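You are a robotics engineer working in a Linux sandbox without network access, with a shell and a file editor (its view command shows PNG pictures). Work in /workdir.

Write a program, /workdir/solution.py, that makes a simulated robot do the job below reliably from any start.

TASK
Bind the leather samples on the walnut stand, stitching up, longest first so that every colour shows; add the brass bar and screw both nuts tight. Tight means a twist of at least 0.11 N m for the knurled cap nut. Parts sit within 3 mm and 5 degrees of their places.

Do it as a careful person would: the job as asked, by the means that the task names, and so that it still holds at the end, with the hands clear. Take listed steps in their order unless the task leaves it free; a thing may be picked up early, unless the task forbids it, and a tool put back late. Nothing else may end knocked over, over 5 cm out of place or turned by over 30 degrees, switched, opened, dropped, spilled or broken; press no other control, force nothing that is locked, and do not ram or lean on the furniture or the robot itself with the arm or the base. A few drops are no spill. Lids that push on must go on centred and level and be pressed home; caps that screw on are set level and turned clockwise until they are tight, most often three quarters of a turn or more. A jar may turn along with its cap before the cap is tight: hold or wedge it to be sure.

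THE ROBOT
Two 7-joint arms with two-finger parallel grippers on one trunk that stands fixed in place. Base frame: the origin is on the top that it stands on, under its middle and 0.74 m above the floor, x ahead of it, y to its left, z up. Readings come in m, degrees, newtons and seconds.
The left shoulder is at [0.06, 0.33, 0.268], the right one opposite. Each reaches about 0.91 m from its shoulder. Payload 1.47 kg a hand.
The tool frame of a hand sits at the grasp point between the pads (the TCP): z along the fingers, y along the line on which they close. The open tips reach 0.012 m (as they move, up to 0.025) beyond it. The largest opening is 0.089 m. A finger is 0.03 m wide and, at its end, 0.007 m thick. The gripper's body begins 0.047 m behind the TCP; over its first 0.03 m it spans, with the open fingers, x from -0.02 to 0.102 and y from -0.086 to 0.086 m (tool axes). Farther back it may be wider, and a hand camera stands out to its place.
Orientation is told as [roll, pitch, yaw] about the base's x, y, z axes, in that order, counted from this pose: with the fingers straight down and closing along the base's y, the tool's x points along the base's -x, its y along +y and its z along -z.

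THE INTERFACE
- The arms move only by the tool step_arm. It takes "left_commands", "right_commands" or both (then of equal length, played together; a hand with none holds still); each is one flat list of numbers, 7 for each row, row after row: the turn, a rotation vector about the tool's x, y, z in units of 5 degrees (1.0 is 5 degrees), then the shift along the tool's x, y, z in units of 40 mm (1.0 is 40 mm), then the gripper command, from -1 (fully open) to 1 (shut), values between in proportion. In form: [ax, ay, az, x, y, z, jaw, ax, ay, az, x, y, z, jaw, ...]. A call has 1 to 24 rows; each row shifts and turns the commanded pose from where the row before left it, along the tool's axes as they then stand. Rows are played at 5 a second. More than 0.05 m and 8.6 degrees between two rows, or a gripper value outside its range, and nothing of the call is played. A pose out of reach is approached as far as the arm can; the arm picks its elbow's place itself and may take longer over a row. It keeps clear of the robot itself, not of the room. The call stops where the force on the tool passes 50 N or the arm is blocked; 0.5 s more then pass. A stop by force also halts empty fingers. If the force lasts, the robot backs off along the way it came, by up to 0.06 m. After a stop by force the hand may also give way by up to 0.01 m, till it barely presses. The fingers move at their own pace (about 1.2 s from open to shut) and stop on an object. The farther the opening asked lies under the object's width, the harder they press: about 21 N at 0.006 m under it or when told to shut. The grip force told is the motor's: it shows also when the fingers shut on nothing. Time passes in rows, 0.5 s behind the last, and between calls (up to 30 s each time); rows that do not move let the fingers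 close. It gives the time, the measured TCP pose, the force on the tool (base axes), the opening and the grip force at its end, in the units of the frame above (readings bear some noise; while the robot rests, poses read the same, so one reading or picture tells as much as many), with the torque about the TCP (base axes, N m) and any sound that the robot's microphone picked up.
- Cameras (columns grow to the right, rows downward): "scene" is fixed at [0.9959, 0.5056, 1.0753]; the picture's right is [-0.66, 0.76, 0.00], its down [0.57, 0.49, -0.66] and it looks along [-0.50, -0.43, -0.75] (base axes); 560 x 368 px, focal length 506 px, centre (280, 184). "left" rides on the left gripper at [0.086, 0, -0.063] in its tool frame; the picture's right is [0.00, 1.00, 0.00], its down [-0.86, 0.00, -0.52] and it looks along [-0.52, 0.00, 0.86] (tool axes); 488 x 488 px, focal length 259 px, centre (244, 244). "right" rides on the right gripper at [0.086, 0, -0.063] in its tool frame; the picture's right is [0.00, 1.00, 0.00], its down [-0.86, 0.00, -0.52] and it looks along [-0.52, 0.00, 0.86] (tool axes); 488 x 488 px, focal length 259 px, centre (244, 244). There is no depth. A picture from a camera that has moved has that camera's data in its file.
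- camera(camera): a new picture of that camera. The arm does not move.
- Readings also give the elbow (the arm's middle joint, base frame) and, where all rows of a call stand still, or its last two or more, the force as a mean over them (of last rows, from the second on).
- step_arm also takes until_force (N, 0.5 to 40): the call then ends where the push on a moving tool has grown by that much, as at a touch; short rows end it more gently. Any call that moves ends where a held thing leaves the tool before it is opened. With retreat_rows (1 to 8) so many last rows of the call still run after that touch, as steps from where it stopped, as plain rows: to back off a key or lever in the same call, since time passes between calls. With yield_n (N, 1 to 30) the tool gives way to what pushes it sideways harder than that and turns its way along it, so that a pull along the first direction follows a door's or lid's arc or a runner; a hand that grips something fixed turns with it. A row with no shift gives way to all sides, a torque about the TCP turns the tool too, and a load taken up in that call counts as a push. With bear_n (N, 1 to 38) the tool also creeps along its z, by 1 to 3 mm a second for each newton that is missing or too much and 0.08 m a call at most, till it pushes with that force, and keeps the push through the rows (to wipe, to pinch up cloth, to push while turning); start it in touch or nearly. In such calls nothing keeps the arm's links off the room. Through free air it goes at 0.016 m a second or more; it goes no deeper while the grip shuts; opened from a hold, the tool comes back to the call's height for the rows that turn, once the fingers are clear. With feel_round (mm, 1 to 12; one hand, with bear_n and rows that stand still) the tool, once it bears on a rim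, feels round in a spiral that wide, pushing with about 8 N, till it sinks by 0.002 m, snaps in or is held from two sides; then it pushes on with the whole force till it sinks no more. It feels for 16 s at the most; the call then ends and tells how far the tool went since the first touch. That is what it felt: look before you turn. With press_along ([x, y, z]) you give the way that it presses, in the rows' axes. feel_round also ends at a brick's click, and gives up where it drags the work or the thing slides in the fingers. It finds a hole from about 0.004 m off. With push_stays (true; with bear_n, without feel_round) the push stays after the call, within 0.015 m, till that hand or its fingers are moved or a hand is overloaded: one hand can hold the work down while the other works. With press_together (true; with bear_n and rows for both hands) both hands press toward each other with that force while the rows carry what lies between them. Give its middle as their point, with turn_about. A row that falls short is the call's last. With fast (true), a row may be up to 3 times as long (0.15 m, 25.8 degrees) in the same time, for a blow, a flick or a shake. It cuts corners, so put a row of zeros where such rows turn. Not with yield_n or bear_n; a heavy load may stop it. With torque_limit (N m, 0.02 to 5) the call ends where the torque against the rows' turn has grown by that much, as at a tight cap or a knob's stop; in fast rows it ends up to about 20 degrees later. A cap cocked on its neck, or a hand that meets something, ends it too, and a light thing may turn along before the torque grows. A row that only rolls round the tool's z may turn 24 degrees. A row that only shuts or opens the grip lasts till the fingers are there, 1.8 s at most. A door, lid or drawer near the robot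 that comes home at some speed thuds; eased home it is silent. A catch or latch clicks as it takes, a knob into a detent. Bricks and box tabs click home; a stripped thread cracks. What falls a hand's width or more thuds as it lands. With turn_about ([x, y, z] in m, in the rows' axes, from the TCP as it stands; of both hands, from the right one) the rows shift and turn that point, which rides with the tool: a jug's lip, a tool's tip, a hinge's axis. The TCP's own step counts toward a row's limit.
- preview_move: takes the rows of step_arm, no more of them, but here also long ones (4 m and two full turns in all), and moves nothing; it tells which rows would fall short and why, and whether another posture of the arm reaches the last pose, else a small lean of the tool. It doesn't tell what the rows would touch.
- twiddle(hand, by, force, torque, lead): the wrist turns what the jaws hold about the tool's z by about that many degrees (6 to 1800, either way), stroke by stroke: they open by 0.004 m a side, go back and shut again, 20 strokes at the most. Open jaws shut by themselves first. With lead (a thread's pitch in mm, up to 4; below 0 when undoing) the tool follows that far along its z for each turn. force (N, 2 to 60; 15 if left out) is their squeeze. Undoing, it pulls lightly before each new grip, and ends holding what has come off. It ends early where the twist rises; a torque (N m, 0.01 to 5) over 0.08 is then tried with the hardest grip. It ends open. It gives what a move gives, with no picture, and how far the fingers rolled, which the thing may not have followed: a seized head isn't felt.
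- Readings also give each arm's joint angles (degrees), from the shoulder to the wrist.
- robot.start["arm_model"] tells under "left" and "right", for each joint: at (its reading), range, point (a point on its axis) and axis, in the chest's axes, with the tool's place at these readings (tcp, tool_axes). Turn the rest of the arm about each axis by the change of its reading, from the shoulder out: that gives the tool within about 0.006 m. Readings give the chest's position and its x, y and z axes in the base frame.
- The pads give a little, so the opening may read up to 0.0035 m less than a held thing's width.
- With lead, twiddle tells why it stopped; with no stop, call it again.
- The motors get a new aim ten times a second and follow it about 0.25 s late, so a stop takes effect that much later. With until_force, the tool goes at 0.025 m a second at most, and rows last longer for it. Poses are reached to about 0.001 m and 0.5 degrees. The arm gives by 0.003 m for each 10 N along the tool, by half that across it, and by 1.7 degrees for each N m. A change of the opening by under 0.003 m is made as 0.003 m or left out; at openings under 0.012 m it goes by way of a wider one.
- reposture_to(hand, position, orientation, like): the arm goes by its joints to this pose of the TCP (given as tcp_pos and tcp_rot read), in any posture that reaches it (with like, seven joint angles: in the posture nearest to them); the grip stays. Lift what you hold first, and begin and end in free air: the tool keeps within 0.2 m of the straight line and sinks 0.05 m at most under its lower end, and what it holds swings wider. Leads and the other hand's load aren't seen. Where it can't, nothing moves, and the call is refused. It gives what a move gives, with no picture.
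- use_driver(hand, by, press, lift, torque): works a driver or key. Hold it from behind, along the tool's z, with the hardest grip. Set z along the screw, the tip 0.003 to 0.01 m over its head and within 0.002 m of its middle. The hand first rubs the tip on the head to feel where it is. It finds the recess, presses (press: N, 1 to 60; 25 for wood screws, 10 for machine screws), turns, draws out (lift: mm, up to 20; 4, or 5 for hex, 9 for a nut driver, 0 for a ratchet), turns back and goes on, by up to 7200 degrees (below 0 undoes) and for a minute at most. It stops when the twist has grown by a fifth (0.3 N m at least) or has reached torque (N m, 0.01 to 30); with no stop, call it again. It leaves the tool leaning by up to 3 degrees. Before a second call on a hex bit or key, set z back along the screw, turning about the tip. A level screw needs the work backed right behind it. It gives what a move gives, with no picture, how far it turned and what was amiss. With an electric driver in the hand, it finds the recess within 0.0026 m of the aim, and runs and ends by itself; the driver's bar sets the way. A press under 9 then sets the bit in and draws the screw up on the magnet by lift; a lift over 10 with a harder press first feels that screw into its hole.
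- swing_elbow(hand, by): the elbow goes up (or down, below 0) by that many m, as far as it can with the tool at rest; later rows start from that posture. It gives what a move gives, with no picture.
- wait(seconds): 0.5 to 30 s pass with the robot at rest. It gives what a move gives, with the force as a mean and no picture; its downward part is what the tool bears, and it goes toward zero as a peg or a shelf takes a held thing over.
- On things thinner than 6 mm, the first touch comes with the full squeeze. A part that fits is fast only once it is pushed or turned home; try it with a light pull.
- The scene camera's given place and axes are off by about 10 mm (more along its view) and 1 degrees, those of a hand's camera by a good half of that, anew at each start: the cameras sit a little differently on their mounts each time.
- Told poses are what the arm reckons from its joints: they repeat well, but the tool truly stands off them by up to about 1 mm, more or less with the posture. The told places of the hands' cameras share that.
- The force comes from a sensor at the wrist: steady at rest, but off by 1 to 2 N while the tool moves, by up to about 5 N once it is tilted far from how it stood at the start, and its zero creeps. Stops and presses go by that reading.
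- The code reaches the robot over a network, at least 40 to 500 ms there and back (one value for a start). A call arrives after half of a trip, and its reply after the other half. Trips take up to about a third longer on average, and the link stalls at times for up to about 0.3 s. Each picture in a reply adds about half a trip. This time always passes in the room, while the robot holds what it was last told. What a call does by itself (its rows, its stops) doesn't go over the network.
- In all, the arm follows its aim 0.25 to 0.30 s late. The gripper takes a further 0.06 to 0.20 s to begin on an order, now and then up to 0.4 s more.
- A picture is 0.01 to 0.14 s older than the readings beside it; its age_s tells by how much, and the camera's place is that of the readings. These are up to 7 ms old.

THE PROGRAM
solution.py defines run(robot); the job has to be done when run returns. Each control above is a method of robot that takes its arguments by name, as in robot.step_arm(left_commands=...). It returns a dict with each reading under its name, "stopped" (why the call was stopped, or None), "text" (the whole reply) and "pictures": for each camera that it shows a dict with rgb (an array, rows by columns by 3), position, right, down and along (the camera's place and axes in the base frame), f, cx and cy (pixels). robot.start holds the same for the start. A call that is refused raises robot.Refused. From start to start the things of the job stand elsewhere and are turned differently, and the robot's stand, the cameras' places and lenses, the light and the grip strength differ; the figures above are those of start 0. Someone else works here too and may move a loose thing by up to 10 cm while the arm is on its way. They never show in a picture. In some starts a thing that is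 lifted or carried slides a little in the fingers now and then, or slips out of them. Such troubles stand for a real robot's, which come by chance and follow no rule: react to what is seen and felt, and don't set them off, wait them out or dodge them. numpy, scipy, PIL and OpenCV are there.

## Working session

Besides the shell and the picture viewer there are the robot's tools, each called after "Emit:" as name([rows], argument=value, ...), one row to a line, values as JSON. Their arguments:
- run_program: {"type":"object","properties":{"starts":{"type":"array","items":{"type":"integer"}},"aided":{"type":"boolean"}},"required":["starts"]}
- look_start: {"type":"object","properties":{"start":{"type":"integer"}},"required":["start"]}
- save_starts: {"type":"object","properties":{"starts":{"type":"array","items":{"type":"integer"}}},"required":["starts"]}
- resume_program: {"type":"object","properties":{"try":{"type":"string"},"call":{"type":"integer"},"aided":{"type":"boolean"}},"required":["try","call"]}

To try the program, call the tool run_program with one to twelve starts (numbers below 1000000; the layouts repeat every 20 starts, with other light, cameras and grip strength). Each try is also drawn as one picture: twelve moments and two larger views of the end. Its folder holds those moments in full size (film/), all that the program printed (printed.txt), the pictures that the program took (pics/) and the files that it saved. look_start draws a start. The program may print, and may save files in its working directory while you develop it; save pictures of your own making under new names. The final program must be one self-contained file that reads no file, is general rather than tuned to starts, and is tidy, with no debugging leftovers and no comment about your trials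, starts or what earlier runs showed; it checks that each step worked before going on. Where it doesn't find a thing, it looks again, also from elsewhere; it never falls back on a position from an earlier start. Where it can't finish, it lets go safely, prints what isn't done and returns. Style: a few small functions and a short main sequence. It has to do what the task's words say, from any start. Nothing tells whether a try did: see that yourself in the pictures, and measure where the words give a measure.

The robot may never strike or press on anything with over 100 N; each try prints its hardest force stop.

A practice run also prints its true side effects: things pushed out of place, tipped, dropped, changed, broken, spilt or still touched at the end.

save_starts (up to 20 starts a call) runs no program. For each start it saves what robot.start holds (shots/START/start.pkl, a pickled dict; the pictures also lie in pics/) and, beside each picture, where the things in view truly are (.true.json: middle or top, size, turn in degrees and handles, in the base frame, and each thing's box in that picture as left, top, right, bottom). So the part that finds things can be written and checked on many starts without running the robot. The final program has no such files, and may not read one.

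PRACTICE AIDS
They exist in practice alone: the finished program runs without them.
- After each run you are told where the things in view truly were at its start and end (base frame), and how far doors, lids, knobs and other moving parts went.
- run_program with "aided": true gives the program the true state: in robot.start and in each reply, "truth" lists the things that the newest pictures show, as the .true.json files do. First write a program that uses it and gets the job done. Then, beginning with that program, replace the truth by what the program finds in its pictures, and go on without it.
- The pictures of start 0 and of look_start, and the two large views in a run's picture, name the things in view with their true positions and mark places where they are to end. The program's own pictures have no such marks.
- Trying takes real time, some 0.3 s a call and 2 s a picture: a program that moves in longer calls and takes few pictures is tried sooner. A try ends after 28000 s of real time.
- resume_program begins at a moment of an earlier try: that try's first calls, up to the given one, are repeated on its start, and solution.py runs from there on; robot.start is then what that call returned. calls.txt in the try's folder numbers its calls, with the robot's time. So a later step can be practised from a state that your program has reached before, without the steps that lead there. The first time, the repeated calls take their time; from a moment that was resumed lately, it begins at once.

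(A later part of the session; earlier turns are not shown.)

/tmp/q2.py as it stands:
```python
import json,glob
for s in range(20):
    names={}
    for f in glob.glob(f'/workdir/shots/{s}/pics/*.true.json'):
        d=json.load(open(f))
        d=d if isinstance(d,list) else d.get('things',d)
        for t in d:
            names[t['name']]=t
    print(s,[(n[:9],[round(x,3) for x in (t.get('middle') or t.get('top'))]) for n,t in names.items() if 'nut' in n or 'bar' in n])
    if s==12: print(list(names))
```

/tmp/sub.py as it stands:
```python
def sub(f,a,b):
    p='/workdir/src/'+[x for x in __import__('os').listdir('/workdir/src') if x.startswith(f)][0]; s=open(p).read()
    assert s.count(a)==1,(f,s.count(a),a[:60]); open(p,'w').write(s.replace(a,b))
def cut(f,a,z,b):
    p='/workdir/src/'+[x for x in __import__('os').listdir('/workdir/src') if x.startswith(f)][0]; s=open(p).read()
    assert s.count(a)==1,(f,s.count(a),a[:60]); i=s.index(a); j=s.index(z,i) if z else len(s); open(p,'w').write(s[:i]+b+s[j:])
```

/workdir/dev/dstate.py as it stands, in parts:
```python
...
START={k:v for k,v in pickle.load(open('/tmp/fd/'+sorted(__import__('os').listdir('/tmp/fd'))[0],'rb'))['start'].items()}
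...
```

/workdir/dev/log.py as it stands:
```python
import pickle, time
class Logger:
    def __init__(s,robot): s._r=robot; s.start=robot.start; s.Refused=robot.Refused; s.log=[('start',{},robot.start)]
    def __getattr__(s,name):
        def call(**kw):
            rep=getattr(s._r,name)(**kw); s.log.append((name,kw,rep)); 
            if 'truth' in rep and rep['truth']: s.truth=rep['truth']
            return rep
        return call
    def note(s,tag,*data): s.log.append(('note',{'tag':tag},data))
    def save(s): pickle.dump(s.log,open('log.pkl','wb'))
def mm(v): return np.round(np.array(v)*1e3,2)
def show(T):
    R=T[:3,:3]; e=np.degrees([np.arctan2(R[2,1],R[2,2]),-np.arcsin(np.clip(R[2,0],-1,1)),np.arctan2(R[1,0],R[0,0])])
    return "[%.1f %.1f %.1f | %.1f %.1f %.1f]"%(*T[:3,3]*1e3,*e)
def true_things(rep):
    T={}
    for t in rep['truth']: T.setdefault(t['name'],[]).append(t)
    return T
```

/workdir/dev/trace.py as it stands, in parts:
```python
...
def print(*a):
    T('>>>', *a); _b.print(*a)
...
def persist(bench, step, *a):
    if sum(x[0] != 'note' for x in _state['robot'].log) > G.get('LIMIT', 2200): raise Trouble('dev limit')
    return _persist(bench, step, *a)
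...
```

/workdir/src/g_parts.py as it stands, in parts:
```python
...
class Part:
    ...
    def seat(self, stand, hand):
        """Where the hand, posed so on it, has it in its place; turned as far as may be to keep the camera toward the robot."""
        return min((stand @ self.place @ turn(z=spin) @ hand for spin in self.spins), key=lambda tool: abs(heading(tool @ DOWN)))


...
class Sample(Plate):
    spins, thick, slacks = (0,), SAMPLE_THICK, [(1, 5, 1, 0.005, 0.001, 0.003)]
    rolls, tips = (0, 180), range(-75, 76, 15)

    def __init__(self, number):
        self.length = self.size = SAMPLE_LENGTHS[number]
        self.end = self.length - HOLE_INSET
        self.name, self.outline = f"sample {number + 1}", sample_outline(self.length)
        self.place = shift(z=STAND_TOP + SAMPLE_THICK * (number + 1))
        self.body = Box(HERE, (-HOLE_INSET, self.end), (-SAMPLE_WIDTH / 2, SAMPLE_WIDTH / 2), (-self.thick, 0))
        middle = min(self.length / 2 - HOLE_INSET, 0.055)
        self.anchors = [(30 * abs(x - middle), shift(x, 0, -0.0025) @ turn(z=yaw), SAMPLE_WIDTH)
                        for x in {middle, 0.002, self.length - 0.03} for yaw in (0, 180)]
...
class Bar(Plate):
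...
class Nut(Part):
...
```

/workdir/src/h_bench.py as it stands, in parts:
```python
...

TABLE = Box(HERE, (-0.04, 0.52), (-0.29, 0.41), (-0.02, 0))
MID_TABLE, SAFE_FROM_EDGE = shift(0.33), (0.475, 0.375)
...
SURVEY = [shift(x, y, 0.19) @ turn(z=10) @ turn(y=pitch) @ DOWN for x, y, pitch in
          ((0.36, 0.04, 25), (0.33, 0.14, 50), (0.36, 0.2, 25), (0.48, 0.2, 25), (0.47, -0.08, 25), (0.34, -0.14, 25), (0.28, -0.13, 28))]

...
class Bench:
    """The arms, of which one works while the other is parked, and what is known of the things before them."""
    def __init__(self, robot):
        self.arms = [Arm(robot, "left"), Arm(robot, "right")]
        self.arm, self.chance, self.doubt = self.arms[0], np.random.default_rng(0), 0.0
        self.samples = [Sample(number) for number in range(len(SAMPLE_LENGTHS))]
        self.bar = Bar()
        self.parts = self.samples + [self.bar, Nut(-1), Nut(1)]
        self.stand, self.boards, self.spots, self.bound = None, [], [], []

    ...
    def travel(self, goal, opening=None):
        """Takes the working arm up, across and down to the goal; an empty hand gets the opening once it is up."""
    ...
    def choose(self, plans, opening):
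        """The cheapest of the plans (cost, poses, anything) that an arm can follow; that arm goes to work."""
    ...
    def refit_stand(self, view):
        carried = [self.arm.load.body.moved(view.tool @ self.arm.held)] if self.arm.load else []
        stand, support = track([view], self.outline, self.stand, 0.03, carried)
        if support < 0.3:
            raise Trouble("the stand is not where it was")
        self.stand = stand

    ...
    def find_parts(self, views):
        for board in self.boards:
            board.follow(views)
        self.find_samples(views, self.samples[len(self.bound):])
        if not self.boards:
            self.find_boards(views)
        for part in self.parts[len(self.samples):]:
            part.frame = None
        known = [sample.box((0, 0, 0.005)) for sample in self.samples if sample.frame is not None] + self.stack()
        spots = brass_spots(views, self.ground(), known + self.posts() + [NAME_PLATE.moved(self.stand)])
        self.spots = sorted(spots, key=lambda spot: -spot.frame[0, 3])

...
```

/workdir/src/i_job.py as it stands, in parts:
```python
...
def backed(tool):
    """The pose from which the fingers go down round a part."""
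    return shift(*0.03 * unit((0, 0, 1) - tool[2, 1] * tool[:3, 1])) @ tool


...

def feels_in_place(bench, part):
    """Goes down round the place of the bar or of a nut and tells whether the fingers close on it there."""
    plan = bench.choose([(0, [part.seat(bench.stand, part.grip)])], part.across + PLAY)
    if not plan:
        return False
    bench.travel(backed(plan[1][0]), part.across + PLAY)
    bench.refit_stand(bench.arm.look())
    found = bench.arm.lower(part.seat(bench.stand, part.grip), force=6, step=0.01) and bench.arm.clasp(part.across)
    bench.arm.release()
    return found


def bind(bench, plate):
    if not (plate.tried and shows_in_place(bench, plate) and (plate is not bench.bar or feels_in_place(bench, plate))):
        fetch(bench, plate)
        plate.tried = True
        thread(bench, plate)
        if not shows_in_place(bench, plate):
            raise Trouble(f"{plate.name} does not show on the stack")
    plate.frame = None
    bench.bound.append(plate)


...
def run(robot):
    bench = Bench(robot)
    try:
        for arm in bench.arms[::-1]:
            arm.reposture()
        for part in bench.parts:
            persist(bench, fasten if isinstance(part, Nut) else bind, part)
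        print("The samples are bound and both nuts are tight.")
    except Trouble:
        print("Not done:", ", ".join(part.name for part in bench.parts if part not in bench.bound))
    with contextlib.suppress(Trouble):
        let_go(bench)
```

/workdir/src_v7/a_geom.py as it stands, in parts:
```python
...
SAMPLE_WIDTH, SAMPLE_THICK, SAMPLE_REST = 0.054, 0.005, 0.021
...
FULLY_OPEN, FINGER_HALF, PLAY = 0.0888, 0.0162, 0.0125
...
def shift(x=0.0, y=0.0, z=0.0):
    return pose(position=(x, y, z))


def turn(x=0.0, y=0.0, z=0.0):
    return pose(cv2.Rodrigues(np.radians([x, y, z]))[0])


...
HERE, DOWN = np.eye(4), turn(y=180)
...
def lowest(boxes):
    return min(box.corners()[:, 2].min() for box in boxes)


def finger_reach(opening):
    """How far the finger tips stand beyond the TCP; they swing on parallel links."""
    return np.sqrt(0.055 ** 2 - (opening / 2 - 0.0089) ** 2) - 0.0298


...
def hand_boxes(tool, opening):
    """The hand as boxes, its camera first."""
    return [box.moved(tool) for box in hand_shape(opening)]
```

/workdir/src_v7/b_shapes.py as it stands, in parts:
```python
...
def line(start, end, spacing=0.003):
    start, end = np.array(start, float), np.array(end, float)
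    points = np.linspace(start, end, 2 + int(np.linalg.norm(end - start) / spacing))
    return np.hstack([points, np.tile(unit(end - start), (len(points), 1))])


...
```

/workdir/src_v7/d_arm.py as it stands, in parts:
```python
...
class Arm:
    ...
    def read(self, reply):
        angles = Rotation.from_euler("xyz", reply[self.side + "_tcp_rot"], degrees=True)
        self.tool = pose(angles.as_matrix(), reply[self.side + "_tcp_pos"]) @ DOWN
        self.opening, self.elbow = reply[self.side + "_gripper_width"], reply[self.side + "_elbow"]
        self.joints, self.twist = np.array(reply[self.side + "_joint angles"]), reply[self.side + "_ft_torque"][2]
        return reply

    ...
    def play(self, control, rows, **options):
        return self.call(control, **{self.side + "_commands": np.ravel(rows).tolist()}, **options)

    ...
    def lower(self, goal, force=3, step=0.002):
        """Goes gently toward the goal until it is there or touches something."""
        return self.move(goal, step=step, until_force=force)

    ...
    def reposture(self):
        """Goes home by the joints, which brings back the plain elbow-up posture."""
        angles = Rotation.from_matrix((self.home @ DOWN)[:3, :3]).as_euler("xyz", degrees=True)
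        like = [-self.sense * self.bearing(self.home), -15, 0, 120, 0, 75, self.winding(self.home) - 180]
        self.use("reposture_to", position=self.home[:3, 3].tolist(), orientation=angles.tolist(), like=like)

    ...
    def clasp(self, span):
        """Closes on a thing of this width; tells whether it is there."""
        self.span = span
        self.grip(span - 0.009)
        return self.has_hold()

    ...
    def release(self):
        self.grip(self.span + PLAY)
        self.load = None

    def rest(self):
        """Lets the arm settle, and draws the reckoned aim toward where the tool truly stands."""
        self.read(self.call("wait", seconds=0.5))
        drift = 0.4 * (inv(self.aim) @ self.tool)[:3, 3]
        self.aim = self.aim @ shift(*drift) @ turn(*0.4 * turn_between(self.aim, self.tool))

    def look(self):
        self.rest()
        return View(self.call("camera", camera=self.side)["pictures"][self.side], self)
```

```bash
cd /workdir; cat src/d_arm.py
```

```text
# ---------------------------------------------------------------- arms

WALL, NEAR_FOOT = -0.12, 0.135
JOINTS_LOW, JOINTS_HIGH = np.array([(-160, -100, -160, 35, -160, 18), (160, 100, 160, 172, 160, 160)])
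SIDEWAYS = np.array([1, 1, 0])


def from_foot(tool):
    """The level way to the tool from the nearer of the arms' feet."""
    return (tool[:3, 3] - (0.06, np.copysign(0.33, tool[1, 3]), 0)) * SIDEWAYS


def stood_off(tool):
    """The nearest point before an arm's foot at which the hand has room to turn."""
    away = from_foot(tool)
    return tool[:3, 3] + max(0, 0.21 - np.linalg.norm(away)) * unit(unit(away) + (1, 0, 0))


def leeway(tool):
    """Near an arm's foot, the closer poses that must be in reach too if this one is to be safe."""
    away = from_foot(tool)
    return [shift(*-0.008 * unit(away)) @ shift(z=z) @ tool for z in (0, 0.035) if np.linalg.norm(away) < 0.2]


def thinned(path, count):
    """So many poses of the path, chosen to keep its corners."""
    path = np.array(path)
    while len(path) > count:
        one, two = (np.linalg.norm((path[k:] - path[:-k]) * (0.1, 0.1, 0.1, 1), axis=(1, 2)) for k in (1, 2))
        path = np.delete(path, 1 + np.argmin(one[1:] + one[:-1] - 0.99 * two), 0)
    return path


class Arm:
    def __init__(self, robot, side):
        self.robot, self.side, self.mount = robot, side, CAMERA
        self.sense = 1 if side == "left" else -1
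        self.model = {key: np.array(value) for key, value in robot.start["arm_model"][side].items()}
        self.chest = robot.start["chest position"]
        self.shoulder = self.model["point"][0] + self.chest
        self.home = shift(*self.shoulder) @ turn(z=40 * self.sense) @ shift(0.4, 0, 0.05) @ turn(z=40 * self.sense) @ DOWN
        self.read(robot.start)
        self.aim, self.jaw, self.stopped = self.tool, -1.0, None
        self.load, self.held, self.span = None, None, 0.0

    def read(self, reply):
        angles = Rotation.from_euler("xyz", reply[self.side + "_tcp_rot"], degrees=True)
        self.tool = pose(angles.as_matrix(), reply[self.side + "_tcp_pos"]) @ DOWN
        self.opening, self.elbow = reply[self.side + "_gripper_width"], reply[self.side + "_elbow"]
        self.joints, self.twist = np.array(reply[self.side + "_joint angles"]), reply[self.side + "_ft_torque"][2]
        return reply

    def call(self, control, **arguments):
        try:
            return getattr(self.robot, control)(**arguments)
        except self.robot.Refused as refusal:
            raise Trouble(f"{control} was refused: {refusal}") from None

    def use(self, skill, **arguments):
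        """Calls one of the robot's own skills."""
        reply = self.read(self.call(skill, hand=self.side, **arguments))
        self.aim = self.tool
        return reply

    def play(self, control, rows, **options):
        return self.call(control, **{self.side + "_commands": np.ravel(rows).tolist()}, **options)

    def polar(self, point):
        x, y, _ = point - self.shoulder
        return np.array([np.hypot(x, y), np.degrees(np.arctan2(y, x)), point[2]])

    def bearing(self, tool):
        return self.polar(carry(tool, (0, 0, -0.2)))[1]

    def winding(self, tool, middle=180):
        """How far the wrist is rolled from one of its stops; the other lies at 360."""
        return middle + wrap(self.sense * (heading(levelled(tool @ DOWN)) - self.bearing(tool)) - middle)

    def chain(self, joints):
        """The tool's pose at these joint angles, and a point and the direction of each axis."""
        frame, points, axes = shift(*self.chest), [], []
        for angle, point, axis in zip(joints - self.model["at"], self.model["point"], self.model["axis"]):
            points.append(carry(frame, point))
            axes.append(frame[:3, :3] @ axis)
            frame = frame @ shift(*point) @ turn(*angle * axis) @ shift(*-point)
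        return frame @ pose(self.model["tool_axes"].T, self.model["tcp"]), np.array(points), np.array(axes)

    def postures(self, path):
        """Along the path: how far the tool falls short, the joint angles and a point on each axis, as the arm moves them least."""
        joints = self.joints
        tool, points, axes = self.chain(joints)
        for goal in path:
            for _ in range(2):
                rates = np.vstack([np.cross(axes, tool[:3, 3] - points).T, axes.T])
                error = np.r_[(goal - tool)[:3, 3], np.radians(tool[:3, :3] @ turn_between(tool, goal))]
                joints = joints + np.degrees(rates.T @ np.linalg.solve(rates @ rates.T + 1e-5 * np.eye(6), error))
                tool, points, axes = self.chain(joints)
            yield distance(tool, goal), joints, points

    def strains(self, path):
        """For each pose, by how much the arm passes its limits: of reach, joints, elbow's place and room to the pole and the other arm."""
        for tool, (short, (*joints, roll), points) in zip(path, self.postures(path)):
            links = np.vstack([np.linspace(points[k], points[k + 1], 8) for k in (1, 3, 5)])
            pole, other = (np.hypot(*(links - axis)[:, :2].T).min() for axis in (0, self.shoulder * (1, -1, 1)))
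            lengths = short - 0.003, WALL - points[3, 0], 0.33 - points[3, 2], 0.09 - pole, 0.175 - other
            yield np.r_[400 * np.array(lengths), JOINTS_LOW - joints, joints - JOINTS_HIGH, abs(roll) - 168 - tilt(tool @ DOWN) / 3]

    def comfortable(self, path):
        """Whether the arm stays inside its limits along the path, or at least no farther outside than it is now."""
        allowed = np.maximum(0, next(self.strains([self.tool])) + 1)
        return all((strain <= allowed).all() for strain in self.strains(path))

    def sweep(self, start, goal):
        """Poses that lead round the shoulder to the goal, rolling the way that the wrist allows and not near a foot."""
        def stops(tool):
            winding = self.winding(tool, self.joints[6] + 180 if tool is self.aim else 180)
            roll = self.bearing(tool) + self.sense * winding
            return [np.r_[self.polar(point), lean(tool @ DOWN), roll] for point in (tool[:3, 3], stood_off(tool))]

        corners = stops(start) + stops(goal)[::-1]
        steps = [step for first, last in zip(corners, corners[1:]) for step in
                 np.linspace(first, last, 1 + int(np.ceil(np.max(abs(last - first) / (0.025, 2.5, 0.025, 6, 6, 6, 7)))))[:-1]]
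        return [shift(*self.shoulder[:2]) @ turn(z=bearing) @ shift(radius, 0, z) @ turn(z=-bearing) @ turn(*leaning) @ turn(z=roll) @ DOWN
                for radius, bearing, z, *leaning, roll in steps + corners[-1:]]

    def rows(self, goals, step, angle_step=8.4):
        rows, last = [], self.aim
        for goal in goals:
            angle, way = turn_between(last, goal), goal[:3, 3] - last[:3, 3]
            count = 1 + int(max(np.linalg.norm(way) / step, np.linalg.norm(angle) / angle_step))
            for k in range(count):
                axes = (last @ turn(*angle * k / count))[:3, :3]
                rows.append([*angle / count / 5, *axes.T @ way / count / 0.04, self.jaw])
            last = goal
        return np.array(rows)

    def can_follow(self, path):
        rows = self.rows(thinned(path, 24), 1, 180)
        return "every row is in reach" in self.play("preview_move", rows)["text"]

    def move(self, *goals, step=0.045, **options):
        """Goes straight from pose to pose; tells whether the last one was reached."""
        rows = self.rows(goals, step)
        for first in range(0, len(rows), 24):
            reply = self.read(self.play("step_arm", rows[first:first + 24], **options))
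            self.stopped = reply["stopped"]
            if self.stopped or "out of reach" in reply["text"]:
                self.aim = self.tool
                return False
        self.aim = goals[-1] if distance(goals[-1], self.tool) < 0.0015 else pose(goals[-1][:3, :3], self.tool[:3, 3])
        return True

    def glide(self, path, step=0.045):
        """Like move, but raises the elbow on the way wherever it would come near the wall."""
        near = [points[3, 0] < WALL + 0.08 for _, _, points in self.postures(path)]
        first = near.index(True) if any(near) else len(path)
        if first and not self.move(*path[:first], step=step):
            return False
        if first == len(path):
            return True
        self.raise_elbow()
        return self.move(path[first], step=step) and self.glide(path[first + 1:], step)

    def raise_elbow(self):
        self.use("swing_elbow", by=0.1)
        if self.elbow[0] < WALL + 0.05:
            raise Trouble(f"the {self.side} elbow is too near the wall")

    def back_off(self):
        """Draws the hand a little up, and away from an arm's foot that is near."""
        away = from_foot(self.aim)
        self.move(shift(*max(0, NEAR_FOOT - np.linalg.norm(away)) * unit(away)) @ shift(z=0.02) @ self.aim, step=0.02)

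    def settle(self, goal):
        self.move(goal)
        self.rest()
        self.move(goal)

    def lower(self, goal, force=3, step=0.002):
        """Goes gently toward the goal until it is there or touches something."""
        return self.move(goal, step=step, until_force=force)

    def feel_round(self, millimetres):
        """Bears down lightly and circles until the load sinks over a post."""
        self.read(self.play("step_arm", [(0, 0, 0, 0, 0, 0, self.jaw)] * 3, bear_n=4, feel_round=millimetres))
        self.aim = self.tool

    def reposture(self):
        """Goes home by the joints, which brings back the plain elbow-up posture."""
        angles = Rotation.from_matrix((self.home @ DOWN)[:3, :3]).as_euler("xyz", degrees=True)
        like = [-self.sense * self.bearing(self.home), -15, 0, 120, 0, 75, self.winding(self.home) - 180]
        self.use("reposture_to", position=self.home[:3, 3].tolist(), orientation=angles.tolist(), like=like)

    def open_to(self, opening):
        self.jaw = float(np.clip(1 - 2 * opening / FULLY_OPEN, -1, 1))

    def grip(self, opening):
        self.open_to(opening)
        self.move(self.aim)

    def clasp(self, span):
        """Closes on a thing of this width; tells whether it is there."""
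        self.span = span
        self.grip(span - 0.009)
        return self.has_hold()

    def has_hold(self):
        return abs(self.opening - self.span) < 0.002

    def check_load(self):
        if self.load:
            self.load.near = np.r_[self.tool[:2, 3], 0.02]
            if not self.has_hold():
                raise Trouble(f"{self.load.name} slipped out of the fingers")

    def release(self):
        self.grip(self.span + PLAY)
        self.load = None

    def rest(self):
        """Lets the arm settle, and draws the reckoned aim toward where the tool truly stands."""
        self.read(self.call("wait", seconds=0.5))
        drift = 0.4 * (inv(self.aim) @ self.tool)[:3, 3]
        self.aim = self.aim @ shift(*drift) @ turn(*0.4 * turn_between(self.aim, self.tool))

    def look(self):
        self.rest()
        return View(self.call("camera", camera=self.side)["pictures"][self.side], self)
```

```bash
cd /workdir; sed -i "s/(t.get('middle') or t.get('top'))/t['centre']/" /tmp/q2.py; python /tmp/q2.py; python - <<'E'
import cv2,numpy as np
ims=[cv2.imread(f'/workdir/shots/{s}/pics/000_scene.png') for s in (12,0,9,15)]
cv2.imwrite('/workdir/m.png',np.vstack([np.hstack(ims[:2]),np.hstack(ims[2:])]))
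E
```

```text
0 [('walnut sa', [0.293, 0.058, 0.044]), ('brass bin', [0.095, 0.075, 0.004]), ('knurled c', [0.389, 0.367, 0.009])]
1 [('walnut sa', [0.311, 0.062, 0.044]), ('brass bin', [0.295, 0.328, 0.012]), ('knurled c', [0.162, 0.309, 0.015])]
2 [('walnut sa', [0.27, 0.052, 0.044]), ('brass bin', [0.212, 0.352, 0.012]), ('knurled c', [0.415, 0.066, 0.007])]
3 [('walnut sa', [0.244, 0.055, 0.044]), ('brass bin', [0.315, 0.321, 0.012]), ('knurled c', [0.095, 0.175, 0.007])]
4 [('walnut sa', [0.231, 0.046, 0.044]), ('brass bin', [0.453, 0.318, 0.012]), ('knurled c', [0.328, 0.367, 0.007])]
5 [('walnut sa', [0.282, 0.062, 0.044]), ('brass bin', [0.093, 0.125, 0.004]), ('knurled c', [0.177, 0.31, 0.015])]
6 [('walnut sa', [0.23, 0.065, 0.044]), ('brass bin', [0.467, 0.295, 0.004]), ('knurled c', [0.249, 0.303, 0.015])]
7 [('walnut sa', [0.232, 0.069, 0.044]), ('brass bin', [0.072, 0.149, 0.004]), ('knurled c', [0.183, 0.37, 0.011])]
8 [('walnut sa', [0.288, 0.046, 0.044]), ('brass bin', [0.09, 0.164, 0.004]), ('knurled c', [0.443, 0.34, 0.015])]
9 [('walnut sa', [0.312, 0.046, 0.044]), ('brass bin', [0.174, 0.363, 0.011]), ('knurled c', [0.48, 0.2, 0.007])]
10 [('walnut sa', [0.302, 0.06, 0.044]), ('brass bin', [0.176, 0.319, 0.012]), ('knurled c', [0.436, 0.375, 0.009])]
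11 [('walnut sa', [0.231, 0.046, 0.044]), ('brass bin', [0.177, 0.347, 0.012]), ('knurled c', [0.419, 0.324, 0.015])]
12 [('walnut sa', [0.314, 0.044, 0.044]), ('brass bin', [0.25, 0.385, 0.008]), ('knurled c', [0.442, 0.051, 0.007])]
['walnut sample stand', 'black leather sample', 'red leather sample', 'blue leather sample', 'brown leather sample', 'green leather sample', 'orange leather sample', 'grey leather sample', 'yellow leather sample', 'pink leather sample', 'cream leather sample', 'brass binding bar', 'knurled cap nut', 'short divider', 'red dauber']
13 [('walnut sa', [0.32, 0.062, 0.044]), ('brass bin', [0.201, 0.327, 0.012]), ('knurled c', [0.302, 0.374, 0.007])]
14 [('walnut sa', [0.36, 0.049, 0.044]), ('knurled c', [0.017, 0.256, 0.007])]
15 [('walnut sa', [0.263, 0.053, 0.044]), ('brass bin', [0.458, 0.215, 0.011]), ('knurled c', [0.446, 0.332, 0.015])]
16 [('walnut sa', [0.284, 0.05, 0.044]), ('brass bin', [0.103, 0.097, 0.004]), ('knurled c', [0.423, 0.013, 0.007])]
17 [('walnut sa', [0.272, 0.057, 0.044]), ('brass bin', [0.371, 0.375, 0.009]), ('knurled c', [0.408, 0.009, 0.007])]
18 [('walnut sa', [0.244, 0.05, 0.044]), ('brass bin', [0.263, 0.352, 0.012]), ('knurled c', [0.1, 0.239, 0.007])]
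19 [('walnut sa', [0.305, 0.055, 0.044]), ('brass bin', [0.456, 0.331, 0.011]), ('knurled c', [0.461, 0.253, 0.011])]
```

View /workdir/m.png

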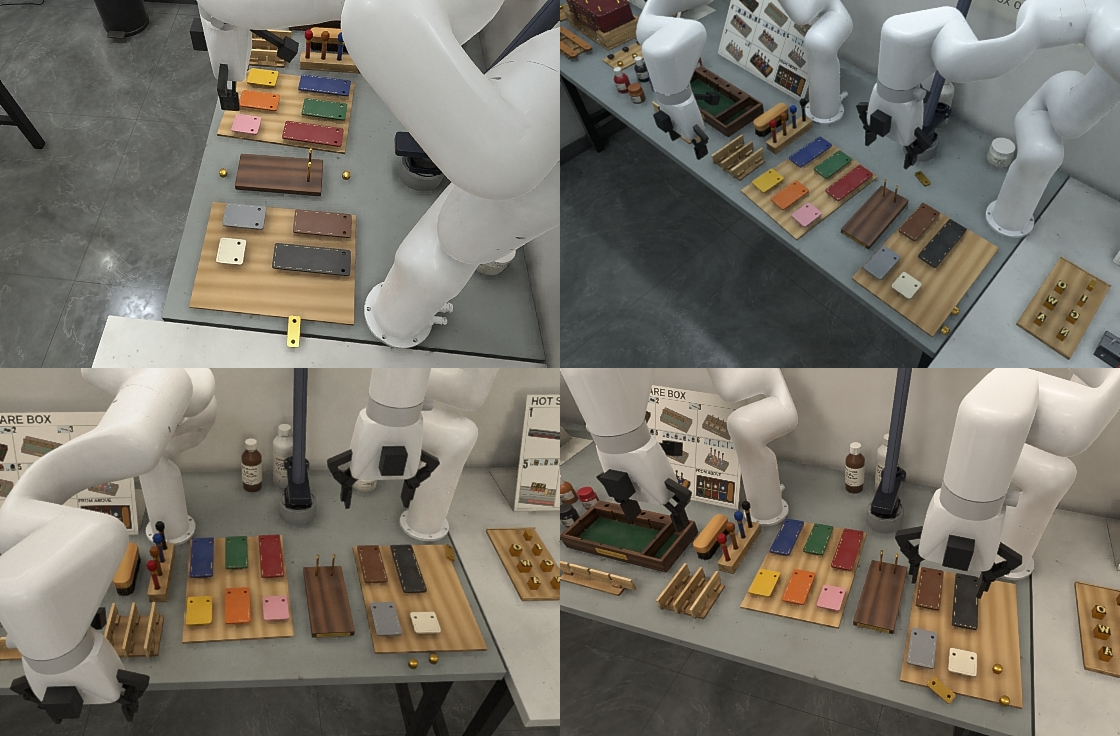

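```bash
cd /workdir; cat > /tmp/q3.py <<'E'
import pickle,numpy as np,cv2
ims=[]
for s in range(20):
    st=pickle.load(open(f'/workdir/shots/{s}/start.pkl','rb')); p=st['pictures']['scene']
    X,Y=np.meshgrid(np.linspace(0.6,-0.05,260),np.linspace(0.3,0.7,160),indexing='ij')
    P=np.dstack([X,Y,0*X+0.008])-p['position']
    d=P@np.array(p['along']); u=p['cx']+p['f']*(P@np.array(p['right']))/d; v=p['cy']+p['f']*(P@np.array(p['down']))/d
    im=cv2.remap(p['rgb'],u.astype(np.float32),v.astype(np.float32),cv2.INTER_LINEAR).copy()
    for y in (0.4,0.45,0.5): cv2.line(im,(int((y-0.3)*400),0),(int((y-0.3)*400),260),(255,0,0),1)
    ims.append(im)
cv2.imwrite('/workdir/m.png',np.vstack([np.hstack(ims[k:k+7]+[ims[0]*0]*(7-len(ims[k:k+7]))) for k in (0,7,14)])[...,::-1])
E
python /tmp/q3.py
```

```text
(no output)
```

View /workdir/m.png

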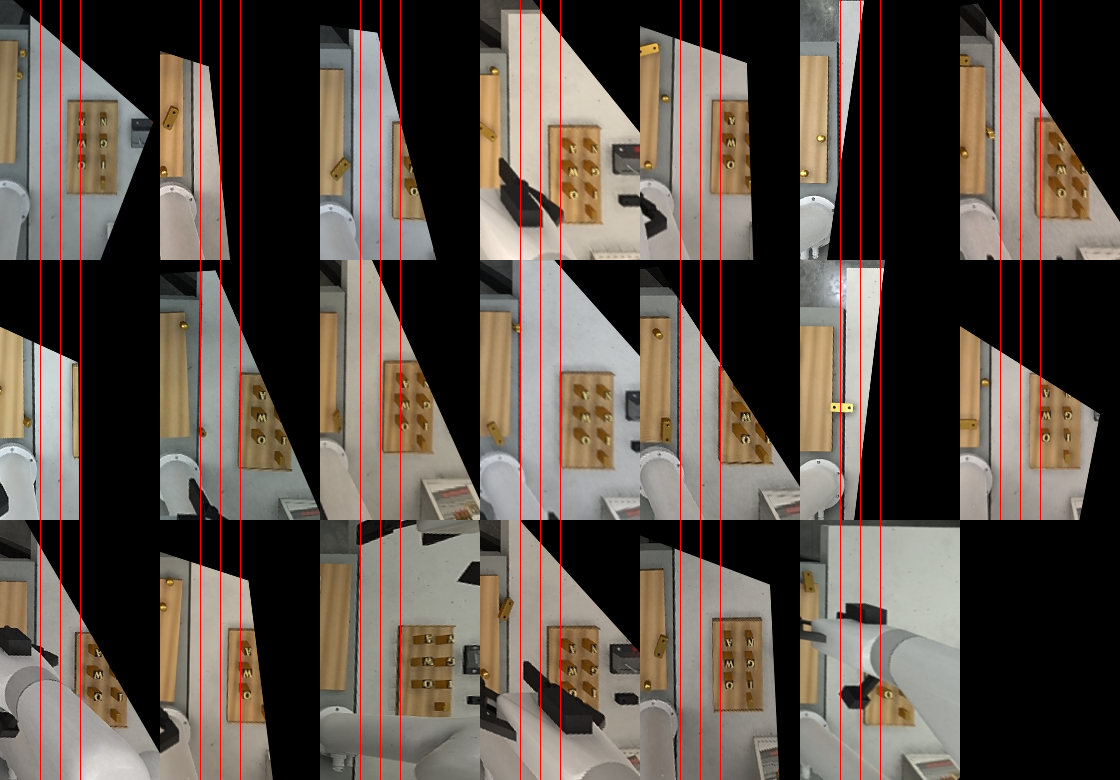

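```bash
cd /workdir; cp -r src src_v8; cat /tmp/sub.py; cat > /tmp/e1.py <<'E'
exec(open('/tmp/sub.py').read())
sub('h_',"(-0.29, 0.41), (-0.02, 0))","(-0.29, 0.475), (-0.02, 0))")
sub('h_',"""((0.36, 0.04, 25), (0.33, 0.14, 50), (0.36, 0.2, 25), (0.48, 0.2, 25), (0.47, -0.08, 25), (0.34, -0.14, 25), (0.28, -0.13, 28))]""",
"""((0.36, 0.04, 25), (0.33, 0.14, 50), (0.36, 0.2, 25), (0.43, 0.34, 25),
           (0.48, 0.2, 25), (0.47, -0.08, 25), (0.34, -0.14, 25), (0.28, -0.13, 28))]""")
sub('h_',"""        self.bar = Bar()
        self.parts = self.samples + [self.bar, Nut(-1), Nut(1)]
""","""        self.bar, self.nuts = Bar(), [Nut(-1), Nut(1)]
        self.parts = [*self.samples, self.bar, *self.nuts]
""")
sub('h_',"for part in self.parts[len(self.samples):]:","for part in [self.bar, *self.nuts]:")
sub('g_',"""    rolls, tips = (0, 180), range(-75, 76, 15)
""","""    rolls, tips = (0, 180), range(-75, 76, 15)
    across, grip = SAMPLE_WIDTH, shift(0.115, 0, finger_reach(SAMPLE_WIDTH) - 0.0035) @ DOWN
""")
cut('i_',"def feels_in_place","def bind(",'''def feels_in_place(bench, part, play=PLAY):
    """Goes down round the part's place on the stand and tells whether the fingers close on it there."""
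    plan = bench.choose([(0, [part.seat(bench.stand, part.grip)])], part.across + play)
    if not plan:
        return False
    bench.travel(backed(plan[1][0]), part.across + play)
    bench.refit_stand(bench.arm.look())
    found = bench.arm.lower(part.seat(bench.stand, part.grip), force=6, step=0.01) and bench.arm.clasp(part.across)
    bench.arm.release()
    return found


def square_up(bench):
    """Squeezes the free ends of the long samples into line, for the holes leave them some play."""
    if not feels_in_place(bench, bench.samples[0], 2 * PLAY):
        print("The stack could not be squared up.")


''')
sub('i_',"""        for part in bench.parts:
            persist(bench, fasten if isinstance(part, Nut) else bind, part)
""","""        for sample in bench.samples:
            persist(bench, bind, sample)
        persist(bench, square_up)
        persist(bench, bind, bench.bar)
        for nut in bench.nuts:
            persist(bench, fasten, nut)
""")
E
python /tmp/e1.py; grep -n "def \|^for\|^[A-Z]" dev/trace.py | head -30; cat mk.sh; cat dev/dstate.py | head -60
```

```text
def sub(f,a,b):
    p='/workdir/src/'+[x for x in __import__('os').listdir('/workdir/src') if x.startswith(f)][0]; s=open(p).read()
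    assert s.count(a)==1,(f,s.count(a),a[:60]); open(p,'w').write(s.replace(a,b))
def cut(f,a,z,b):
    p='/workdir/src/'+[x for x in __import__('os').listdir('/workdir/src') if x.startswith(f)][0]; s=open(p).read()
    assert s.count(a)==1,(f,s.count(a),a[:60]); i=s.index(a); j=s.index(z,i) if z else len(s); open(p,'w').write(s[:i]+b+s[j:])
7:def T(*a):
12:def print(*a):
14:def _desc(x):
27:def _wrap(owner, name, before=True, after=True, args=True):
29:    def g(*a, **k):
36:G = globals()
37:for _n in ('bind', 'fasten', 'thread', 'start_nut', 'tighten', 'let_go', 'put_down', 'drag'): _wrap(G, _n, after=False)
38:for _n in ('locate', 'pick_up', 'hover', 'shows_in_place', 'stitching', 'refit', 'fit_nut', 'fit_bar', 'level_mount', 'find_stand', 'track', 'stroke', 'feels_in_place', 'touch_post'): _wrap(G, _n, before=False)
39:for _n in ('survey', 'look_round'): _wrap(Bench, _n)
42:def _f2(s, m):
44:Arm.feel_round = _f2
46:def _c(s, plans, opening):
48:Bench.choose = _c
50:def _cf2(s, path):
54:Arm.can_follow = _cf2
56:def _m(s, *goals, **k):
60:Arm.move = _m
62:def _u(s, skill, **k):
66:Arm.use = _u
68:def _f(s, views):
73:Bench.find_parts = _f
75:def _l(s):
77:Arm.look = _l
79:def _i(s, robot): _init(s, robot); _state['bench'] = s
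80:Bench.__init__ = _i
83:def persist(bench, step, *a):
87:def _s(s):
90:Bench.survey = _s
91:def run(robot):
#!/bin/bash
# dev build: ./mk.sh [extra files]; final build: ./mk.sh final
cd /workdir
if [ "$1" = final ]; then cat src/*.py > solution.py; else cat src/*.py dev/log.py dev/trace.py "$@" > solution.py; fi
python -c "import solution" && rm -f trace.txt
"""states at each drag (or any trace word) from the traces"""
exec(open('/workdir/dev/sload.py').read())
def P(txt):
    n=[float(x) for x in re.search(r'\[(-?[\d.]+) (-?[\d.]+) (-?[\d.]+) \| (-?[\d.]+) (-?[\d.]+) (-?[\d.]+)\]',txt).groups()]
    return pose(Rotation.from_euler('xyz',n[3:],degrees=True).as_matrix(),np.array(n[:3])/1e3)
START={k:v for k,v in pickle.load(open('/tmp/fd/'+sorted(__import__('os').listdir('/tmp/fd'))[0],'rb'))['start'].items()}
sh=lambda T:re.sub(r'\.\d','',show(T))
def states(run,word='drag \\.'):
    first={}; cur={}; spots=[]; names=[]; boards0=None; insurvey=False; tracks=[]
    lines=open(f'/workdir/runs/{run}/trace.txt').readlines()
    for i,l in enumerate(lines):
        m=re.search(r'#(\d+)',l)
        if not m: continue
        call=int(m.group(1))
        if '] survey .' in l: insurvey=True; tracks=[]; spots=[]
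        if 'level_mount ->' in l: stand=P(l)
        if 'track ->' in l:
            if insurvey: tracks.append(P(l))
            else: stand=P(l)
        if m:=re.search(r'\]     sample (\d+)( @)?',l):
            cur[int(m.group(1))]=P(l) if m.group(2) else None
            if m.group(2): first.setdefault(int(m.group(1)),P(l))
        if m:=re.search(r'locate -> None sample (\d+) @',l): cur[int(m.group(1))]=P(l)
        if m:=re.search(r'spot box .*\]\[ *([\d.]+) +([\d.]+) +([\d.]+)',l): h=np.array([float(x) for x in m.groups()])/1e3; spots.append(Box(P(l),*[(-x,x) for x in h]))
        if 'survey ->' in l:
            insurvey=False; boards=[shift(z=-t[2,3])@t for t in tracks[-2:]]; boards0=boards0 or boards
            if len(tracks)==3: stand=tracks[0]
        if (m:=re.search(r'\] (bind|fasten) \. ([^@\n]*)',l)) and m.group(2).strip() not in names: names.append(m.group(2).strip())
        if re.search(r'\] +'+word,l) and names:
            b=Bench(FakeRobot(START)); b.stand=stand; b.bound=b.parts[:len(names)-1]; make_boards(b,boards0,first); b.spots=list(spots); home(b)
            for B,f in zip(b.boards,boards): B.frame=f
            for k,s in enumerate(b.samples):
                if s not in b.bound: s.frame=cur.get(k+1)
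            part=b.parts[len(b.bound)]
            if '@[' in l: part.frame=P(l)
            yield call,b,part,lines[i:]
def offline(b):
    for a in b.arms: a.can_follow=lambda path:True
    def take_up(arm): b.arm=arm
    b.take_up=take_up
```

```bash
cd /workdir; ls dev runs/030_start14; for f in dev/x*.py; do echo "== $f $(wc -l < $f): $(head -c 200 $f | head -2 | tr '\n' ' ')"; done; cat runs/030_start14/printed.txt | cut -c1-200 | head -40; tail -c 2500 runs/030_start14/solution.py
```

```text
dev:
a_geom.py
b_shapes.py
base0.py
c_view.py
cal.pkl
calls.py
d_arm.py
dist.py
drops.py
dstate.py
e1.py
e2.py
e3.py
e4.py
e5.py
e6.py
e7.py
fing.py
fset.py
geo.py
geo2.py
geo3.py
geo4.py
hist.py
iktest.py
kin.py
load.py
log.py
m_left.npy
m_right.npy
s1.py
s2.py
sload.py
sset.py
st.py
st_038_start60.py
st_038_start69.py
st_038_start72.py
state.py
stats.py
sum.py
surveys.py
trace.py
v0.py
x1.py
x10.py
x11.py
x12.py
x13.py
x2.py
x3.py
x4.py
x5.py
x6.py
x7.py
x8.py
x9.py

runs/030_start14:
calls.txt
film.png
log.pkl
map.pkl
printed.txt
solution.py
trace.txt
== dev/x1.py 14: def experiment(robot):     b = restore(robot); arm = b.arm; nut = b.parts[12] 
== dev/x10.py 19: def probe(robot, b, nut, tag):     finds_on_post(b, nut); arm = b.arm; arm.load = None 
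== dev/x11.py 23: LIMIT = 2600 def experiment(robot): 
== dev/x12.py 30: LIMIT = 2000 def experiment(robot): 
== dev/x13.py 30:  LIMIT = 1200 
== dev/x2.py 19: import re def experiment(robot): 
== dev/x3.py 10: def experiment(robot):     b = restore(robot); nut = b.parts[11]; b.arm.load = nut; b.arm.span = nut.size; nut.tried = True 
== dev/x4.py 4: def experiment(robot):     b = restore(robot); s = b.samples[2]; s.frame = None 
== dev/x5.py 22: def experiment(robot):     b = Bench(robot) 
== dev/x6.py 12: def experiment(robot):     b = restore(robot); arm = b.arm 
== dev/x7.py 4: def experiment(robot):     b = Bench(robot) 
== dev/x8.py 7: def experiment(robot):     b = restore(robot) 
== dev/x9.py 15: def experiment(robot):     S = pickle.loads(STATE); now = robot.wait(seconds=0.5) 
to' else '', '->', r['stopped'], r.get('fingers rolled'), show(s.tool), mm(s.opening))
    return r
Arm.use = _u
_fp = Bench.find_parts
def _f(s, views):
    _fp(s, views)
    for p in s.samples: 
        if p not in s.bound: T('   ', _desc(p))
    for b in s.spots: T('    spot', _desc(b))
Bench.find_parts = _f
_look = Arm.look
def _l(s):
    v = _look(s); T('    picture', sum(x[0] == 'camera' for x in _state['robot'].log), s.side, show(v.tool)); _state['robot'].note('mount', s.mount); return v
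Arm.look = _l
_init = Bench.__init__
def _i(s, robot): _init(s, robot); _state['bench'] = s
Bench.__init__ = _i
_run = run
_persist = persist
def persist(bench, step, *a):
    if sum(x[0] != 'note' for x in _state['robot'].log) > G.get('LIMIT', 1500): raise Trouble('dev limit')
    return _persist(bench, step, *a)
_survey = Bench.survey
def _s(s):
    if sum(x[0] != 'note' for x in _state['robot'].log) > G.get('LIMIT', 1500): raise Trouble('dev limit')
    _survey(s)
Bench.survey = _s
def run(robot):
    _state['robot'] = r = Logger(robot)
    try: (G.get('experiment') or _run)(r)
    except Exception: T(_tb.format_exc()); _b.print(_tb.format_exc()[-600:])
    finally: T('end'); r.save()
def experiment(robot):
    b = Bench(robot)
    for arm in b.arms[::-1]: arm.reposture()
    nut = b.parts[-1]; res = []
    for xy in ((0.162,0.309),(0.164,0.325),(0.183,0.37),(0.115,0.224),(0.1,0.239),(0.095,0.175),(0.019,0.188),(0.017,0.256)):
        nut.frame = shift(*xy, 0.0005)
        b.boards = []
        holds = [h for h in nut.holds() if abs(h.pitch) <= 60 and h.cost < 0.01 and round(heading(levelled(nut.frame @ h.pose @ DOWN))) % 30 == 0]
        free = list(grasps(b, nut, holds))
        for h in free:
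            tool = nut.frame @ h.pose
            for arm in b.arms:
                path = b.route(arm, arm.aim, tool, 0.03)
                ok = True; worst = None
                sh = max(s for s, j, p in arm.postures(path + [tool]))
                comfy = arm.comfortable(path + leeway(tool))
                s, j, p = list(arm.postures(path + [tool]))[-1]
                if sh > 0.003 or j[3] < 15 or max(t[2,3] for t in path) > 0.5: continue
                txt = arm.play("preview_move", arm.rows(thinned(path + leeway(tool), 24), 1, 180))["text"]
                res.append((xy, arm.side, h, tool, comfy, j, p, txt))
        T(xy, len(holds), len(free), len(res))
    pickle.dump([(a, s, tuple(h), t, c, j, p, x) for a, s, h, t, c, j, p, x in res], open('map.pkl', 'wb'))
```

```bash
cd /workdir; python - <<'E'
import cv2,numpy as np,glob
ims=[cv2.imread(f'/workdir/shots/14/pics/000_scene.png')]
cv2.imwrite('/workdir/m.png',cv2.resize(ims[0],None,fx=2,fy=2))
E
grep -n "second nut" runs/042_start94/trace.txt | head -8 | cut -c1-200; ls runs/042_start94/pics | tail -5; ls runs | grep -E "_start(14|34|94|54|74)$"
```

```text
351:[1082.6 #639 cpu   67] fasten . the second nut
358:[1093.4 #645 cpu   68]   locate -> None the second nut @[17.5 256.8 0.5 | 0.0 -0.0 0.0]
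361:[1093.4 #645 cpu   70] drag . the second nut @[17.5 256.8 0.5 | 0.0 -0.0 0.0]
363:[1093.4 #645 cpu   71] >>> Trouble: the second nut is out of reach.
384:[1158.0 #684 cpu   72] fasten . the second nut
391:[1166.2 #689 cpu   73]   locate -> None the second nut @[17.4 256.6 0.5 | 0.0 -0.0 0.0]
394:[1166.2 #689 cpu   75] drag . the second nut @[17.4 256.6 0.5 | 0.0 -0.0 0.0]
396:[1166.2 #689 cpu   75] >>> Trouble: the second nut is out of reach.
978_left.png
984_left.json
984_left.png
998_left.json
998_left.png
015_start14
016_start14
017_start34
019_start14
021_start14
022_start14
023_start14
024_start14
030_start14
042_start94
```

View /workdir/m.png

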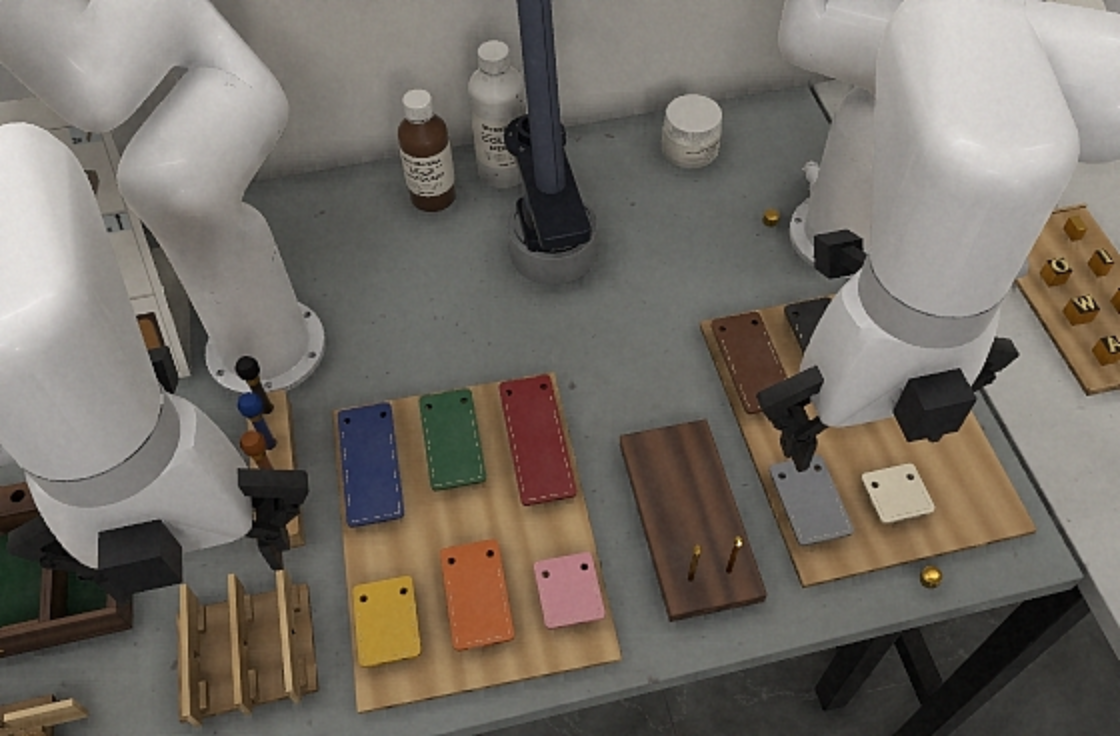

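```bash
cd /workdir; cat > /tmp/q4.py <<'E'
exec(open('/workdir/dev/dstate.py').read())
import collections
M=pickle.load(open('/workdir/runs/030_start14/map.pkl','rb'))
for xy in [(0.017,0.256),(0.019,0.188),(0.1,0.239)]:
  rows=[m for m in M if m[0]==xy]
  C=collections.Counter((m[1],m[4],re.sub(r'[\d.]+','#',m[7])[:230]) for m in rows)
  print(xy,len(rows))
  for k,n in C.most_common(8): print('  ',n,k)
print(START['arm_model']['left'])
E
python /tmp/q4.py
```

```text
(0.017, 0.256) 0
(0.019, 0.188) 26
   5 ('left', False, 'every row is in reach')
   5 ('right', False, 'every row is in reach')
   2 ('left', False, "left hand would fall short: row #, #, #, # (row #: the arm would meet the robot's body; short by # m and # degrees; no clear posture reaches the last pose from here; it does with the tool turned by [#, #, -#] degrees about the bas")
   2 ('right', False, "right hand would fall short: row #, #, #, # (row #: the arm would meet the robot's body; short by # m and # degrees; no clear posture reaches the last pose from here; it does with the tool turned by [#, #, -#] degrees about the ba")
   1 ('right', False, 'right hand would fall short: row #, #, #, #, #, #, # (row #: joint # at its end (# is at the shoulder); short by # m and # degrees; another posture of the arm reaches the last pose)')
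   1 ('left', False, 'left hand would fall short: row #, #, #, # (row #: joint #, # at its end (# is at the shoulder); short by # m and # degrees; another posture of the arm reaches the last pose)')
   1 ('right', False, 'right hand would fall short: row # (row #: the arm would meet the other arm; short by # m and # degrees; no clear posture reaches the last pose from here; it does with the tool turned by [#, -#, #] degrees about the base axes)')
   1 ('left', False, 'left hand would fall short: row # (row #: joint # at its end (# is at the shoulder); short by # m and # degrees; another posture of the arm reaches the last pose)')
(0.1, 0.239) 15
   3 ('right', False, 'every row is in reach')
   2 ('left', False, "left hand would fall short: row #, #, #, # (row #: the arm would meet the robot's body; short by # m and # degrees; no clear posture reaches the last pose from here)")
   2 ('right', True, "right hand would fall short: row #, #, #, # (row #: the arm would meet the robot's body; short by # m and # degrees; no clear posture reaches the last pose from here)")
   2 ('left', False, 'every row is in reach')
   1 ('left', False, 'left hand would fall short: row #, #, # (row #: joint #, # at its end (# is at the shoulder); short by # m and # degrees; no clear posture reaches the last pose from here; it does with the tool turned by [#, #, #] degrees about th')
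   1 ('right', False, 'right hand would fall short: row #, #, # (row #: the arm would meet the other arm; short by # m and # degrees; no clear posture reaches the last pose from here; it does with the tool turned by [#, #, #] degrees about the base axes')
   1 ('left', True, 'every row is in reach')
   1 ('left', False, "left hand would fall short: row #, #, #, # (row #: the arm would meet the robot's body; short by # m and # degrees; no clear posture reaches the last pose from here; it does with the tool turned by [#, -#, -#] degrees about the ba")
{'at': [69.28, -30.4, -30.06, 126.38, -14.82, 80.89, -134.87], 'range': [[-175.0, 175.0], [-116.0, 118.0], [-175.0, 175.0], [-3.0, 181.0], [-175.0, 175.0], [-95.0, 178.0], [-175.0, 175.0]], 'point': [[0.06, 0.33, 0.0], [0.06, 0.33, 0.0], [0.0075, 0.4687, 0.2527], [0.046, 0.4413, 0.2757], [0.3069, 0.2071, 0.2952], [0.3069, 0.2071, 0.2952], [0.3604, 0.1532, 0.1982]], 'axis': [[0.0, 0.0, -1.0], [0.9353, 0.3538, 0.0], [0.1791, -0.4733, -0.8625], [0.6566, 0.7103, -0.2535], [-0.6961, 0.7002, 0.159], [0.7091, 0.7051, -0.001], [0.0012, 0.0002, 1.0]], 'slides': [False, False, False, False, False, False, False], 'tcp': [0.3602, 0.1532, 0.0484], 'tool_axes': [[-1.0, 0.0006, 0.0012], [0.0006, 1.0, -0.0002], [-0.0012, -0.0002, -1.0]]}
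```

```bash
cd /workdir; cat > dev/x14.py <<'E'
def experiment(robot):
    b = Bench(robot)
    for arm in b.arms[::-1]: arm.reposture()
    res = []; nut = np.array([0.017, 0.256, 0.0075])
    for arm in b.arms:
        for opening in (FULLY_OPEN, 0.03):
            arm.grip(opening); arm.rest()
            for tiltv in (0, 15, 30, 45, 60, 75):
                for az in range(165, 391, 15):
                    for cam in (0, 180):
                        if cam and tiltv > 30: continue
                        # wrist leans toward az; camera on the upper side when cam == 0
                        R = turn(z=az) @ turn(y=tiltv) @ turn(z=cam) @ DOWN
                        tool = shift(*nut) @ R @ shift(z=0.005 - finger_reach(0.017))
                        if lowest(hand_boxes(tool, opening)) < 0.001:
                            tool = shift(z=0.001 - lowest(hand_boxes(tool, opening))) @ tool
                        txt = arm.play("preview_move", arm.rows([tool], 2, 360))["text"]
                        res.append((arm.side, opening, tiltv, az, cam, tool, txt))
    pickle.dump(res, open('map.pkl', 'wb'))
E
./mk.sh dev/x14.py
```

```text
(no output)
```

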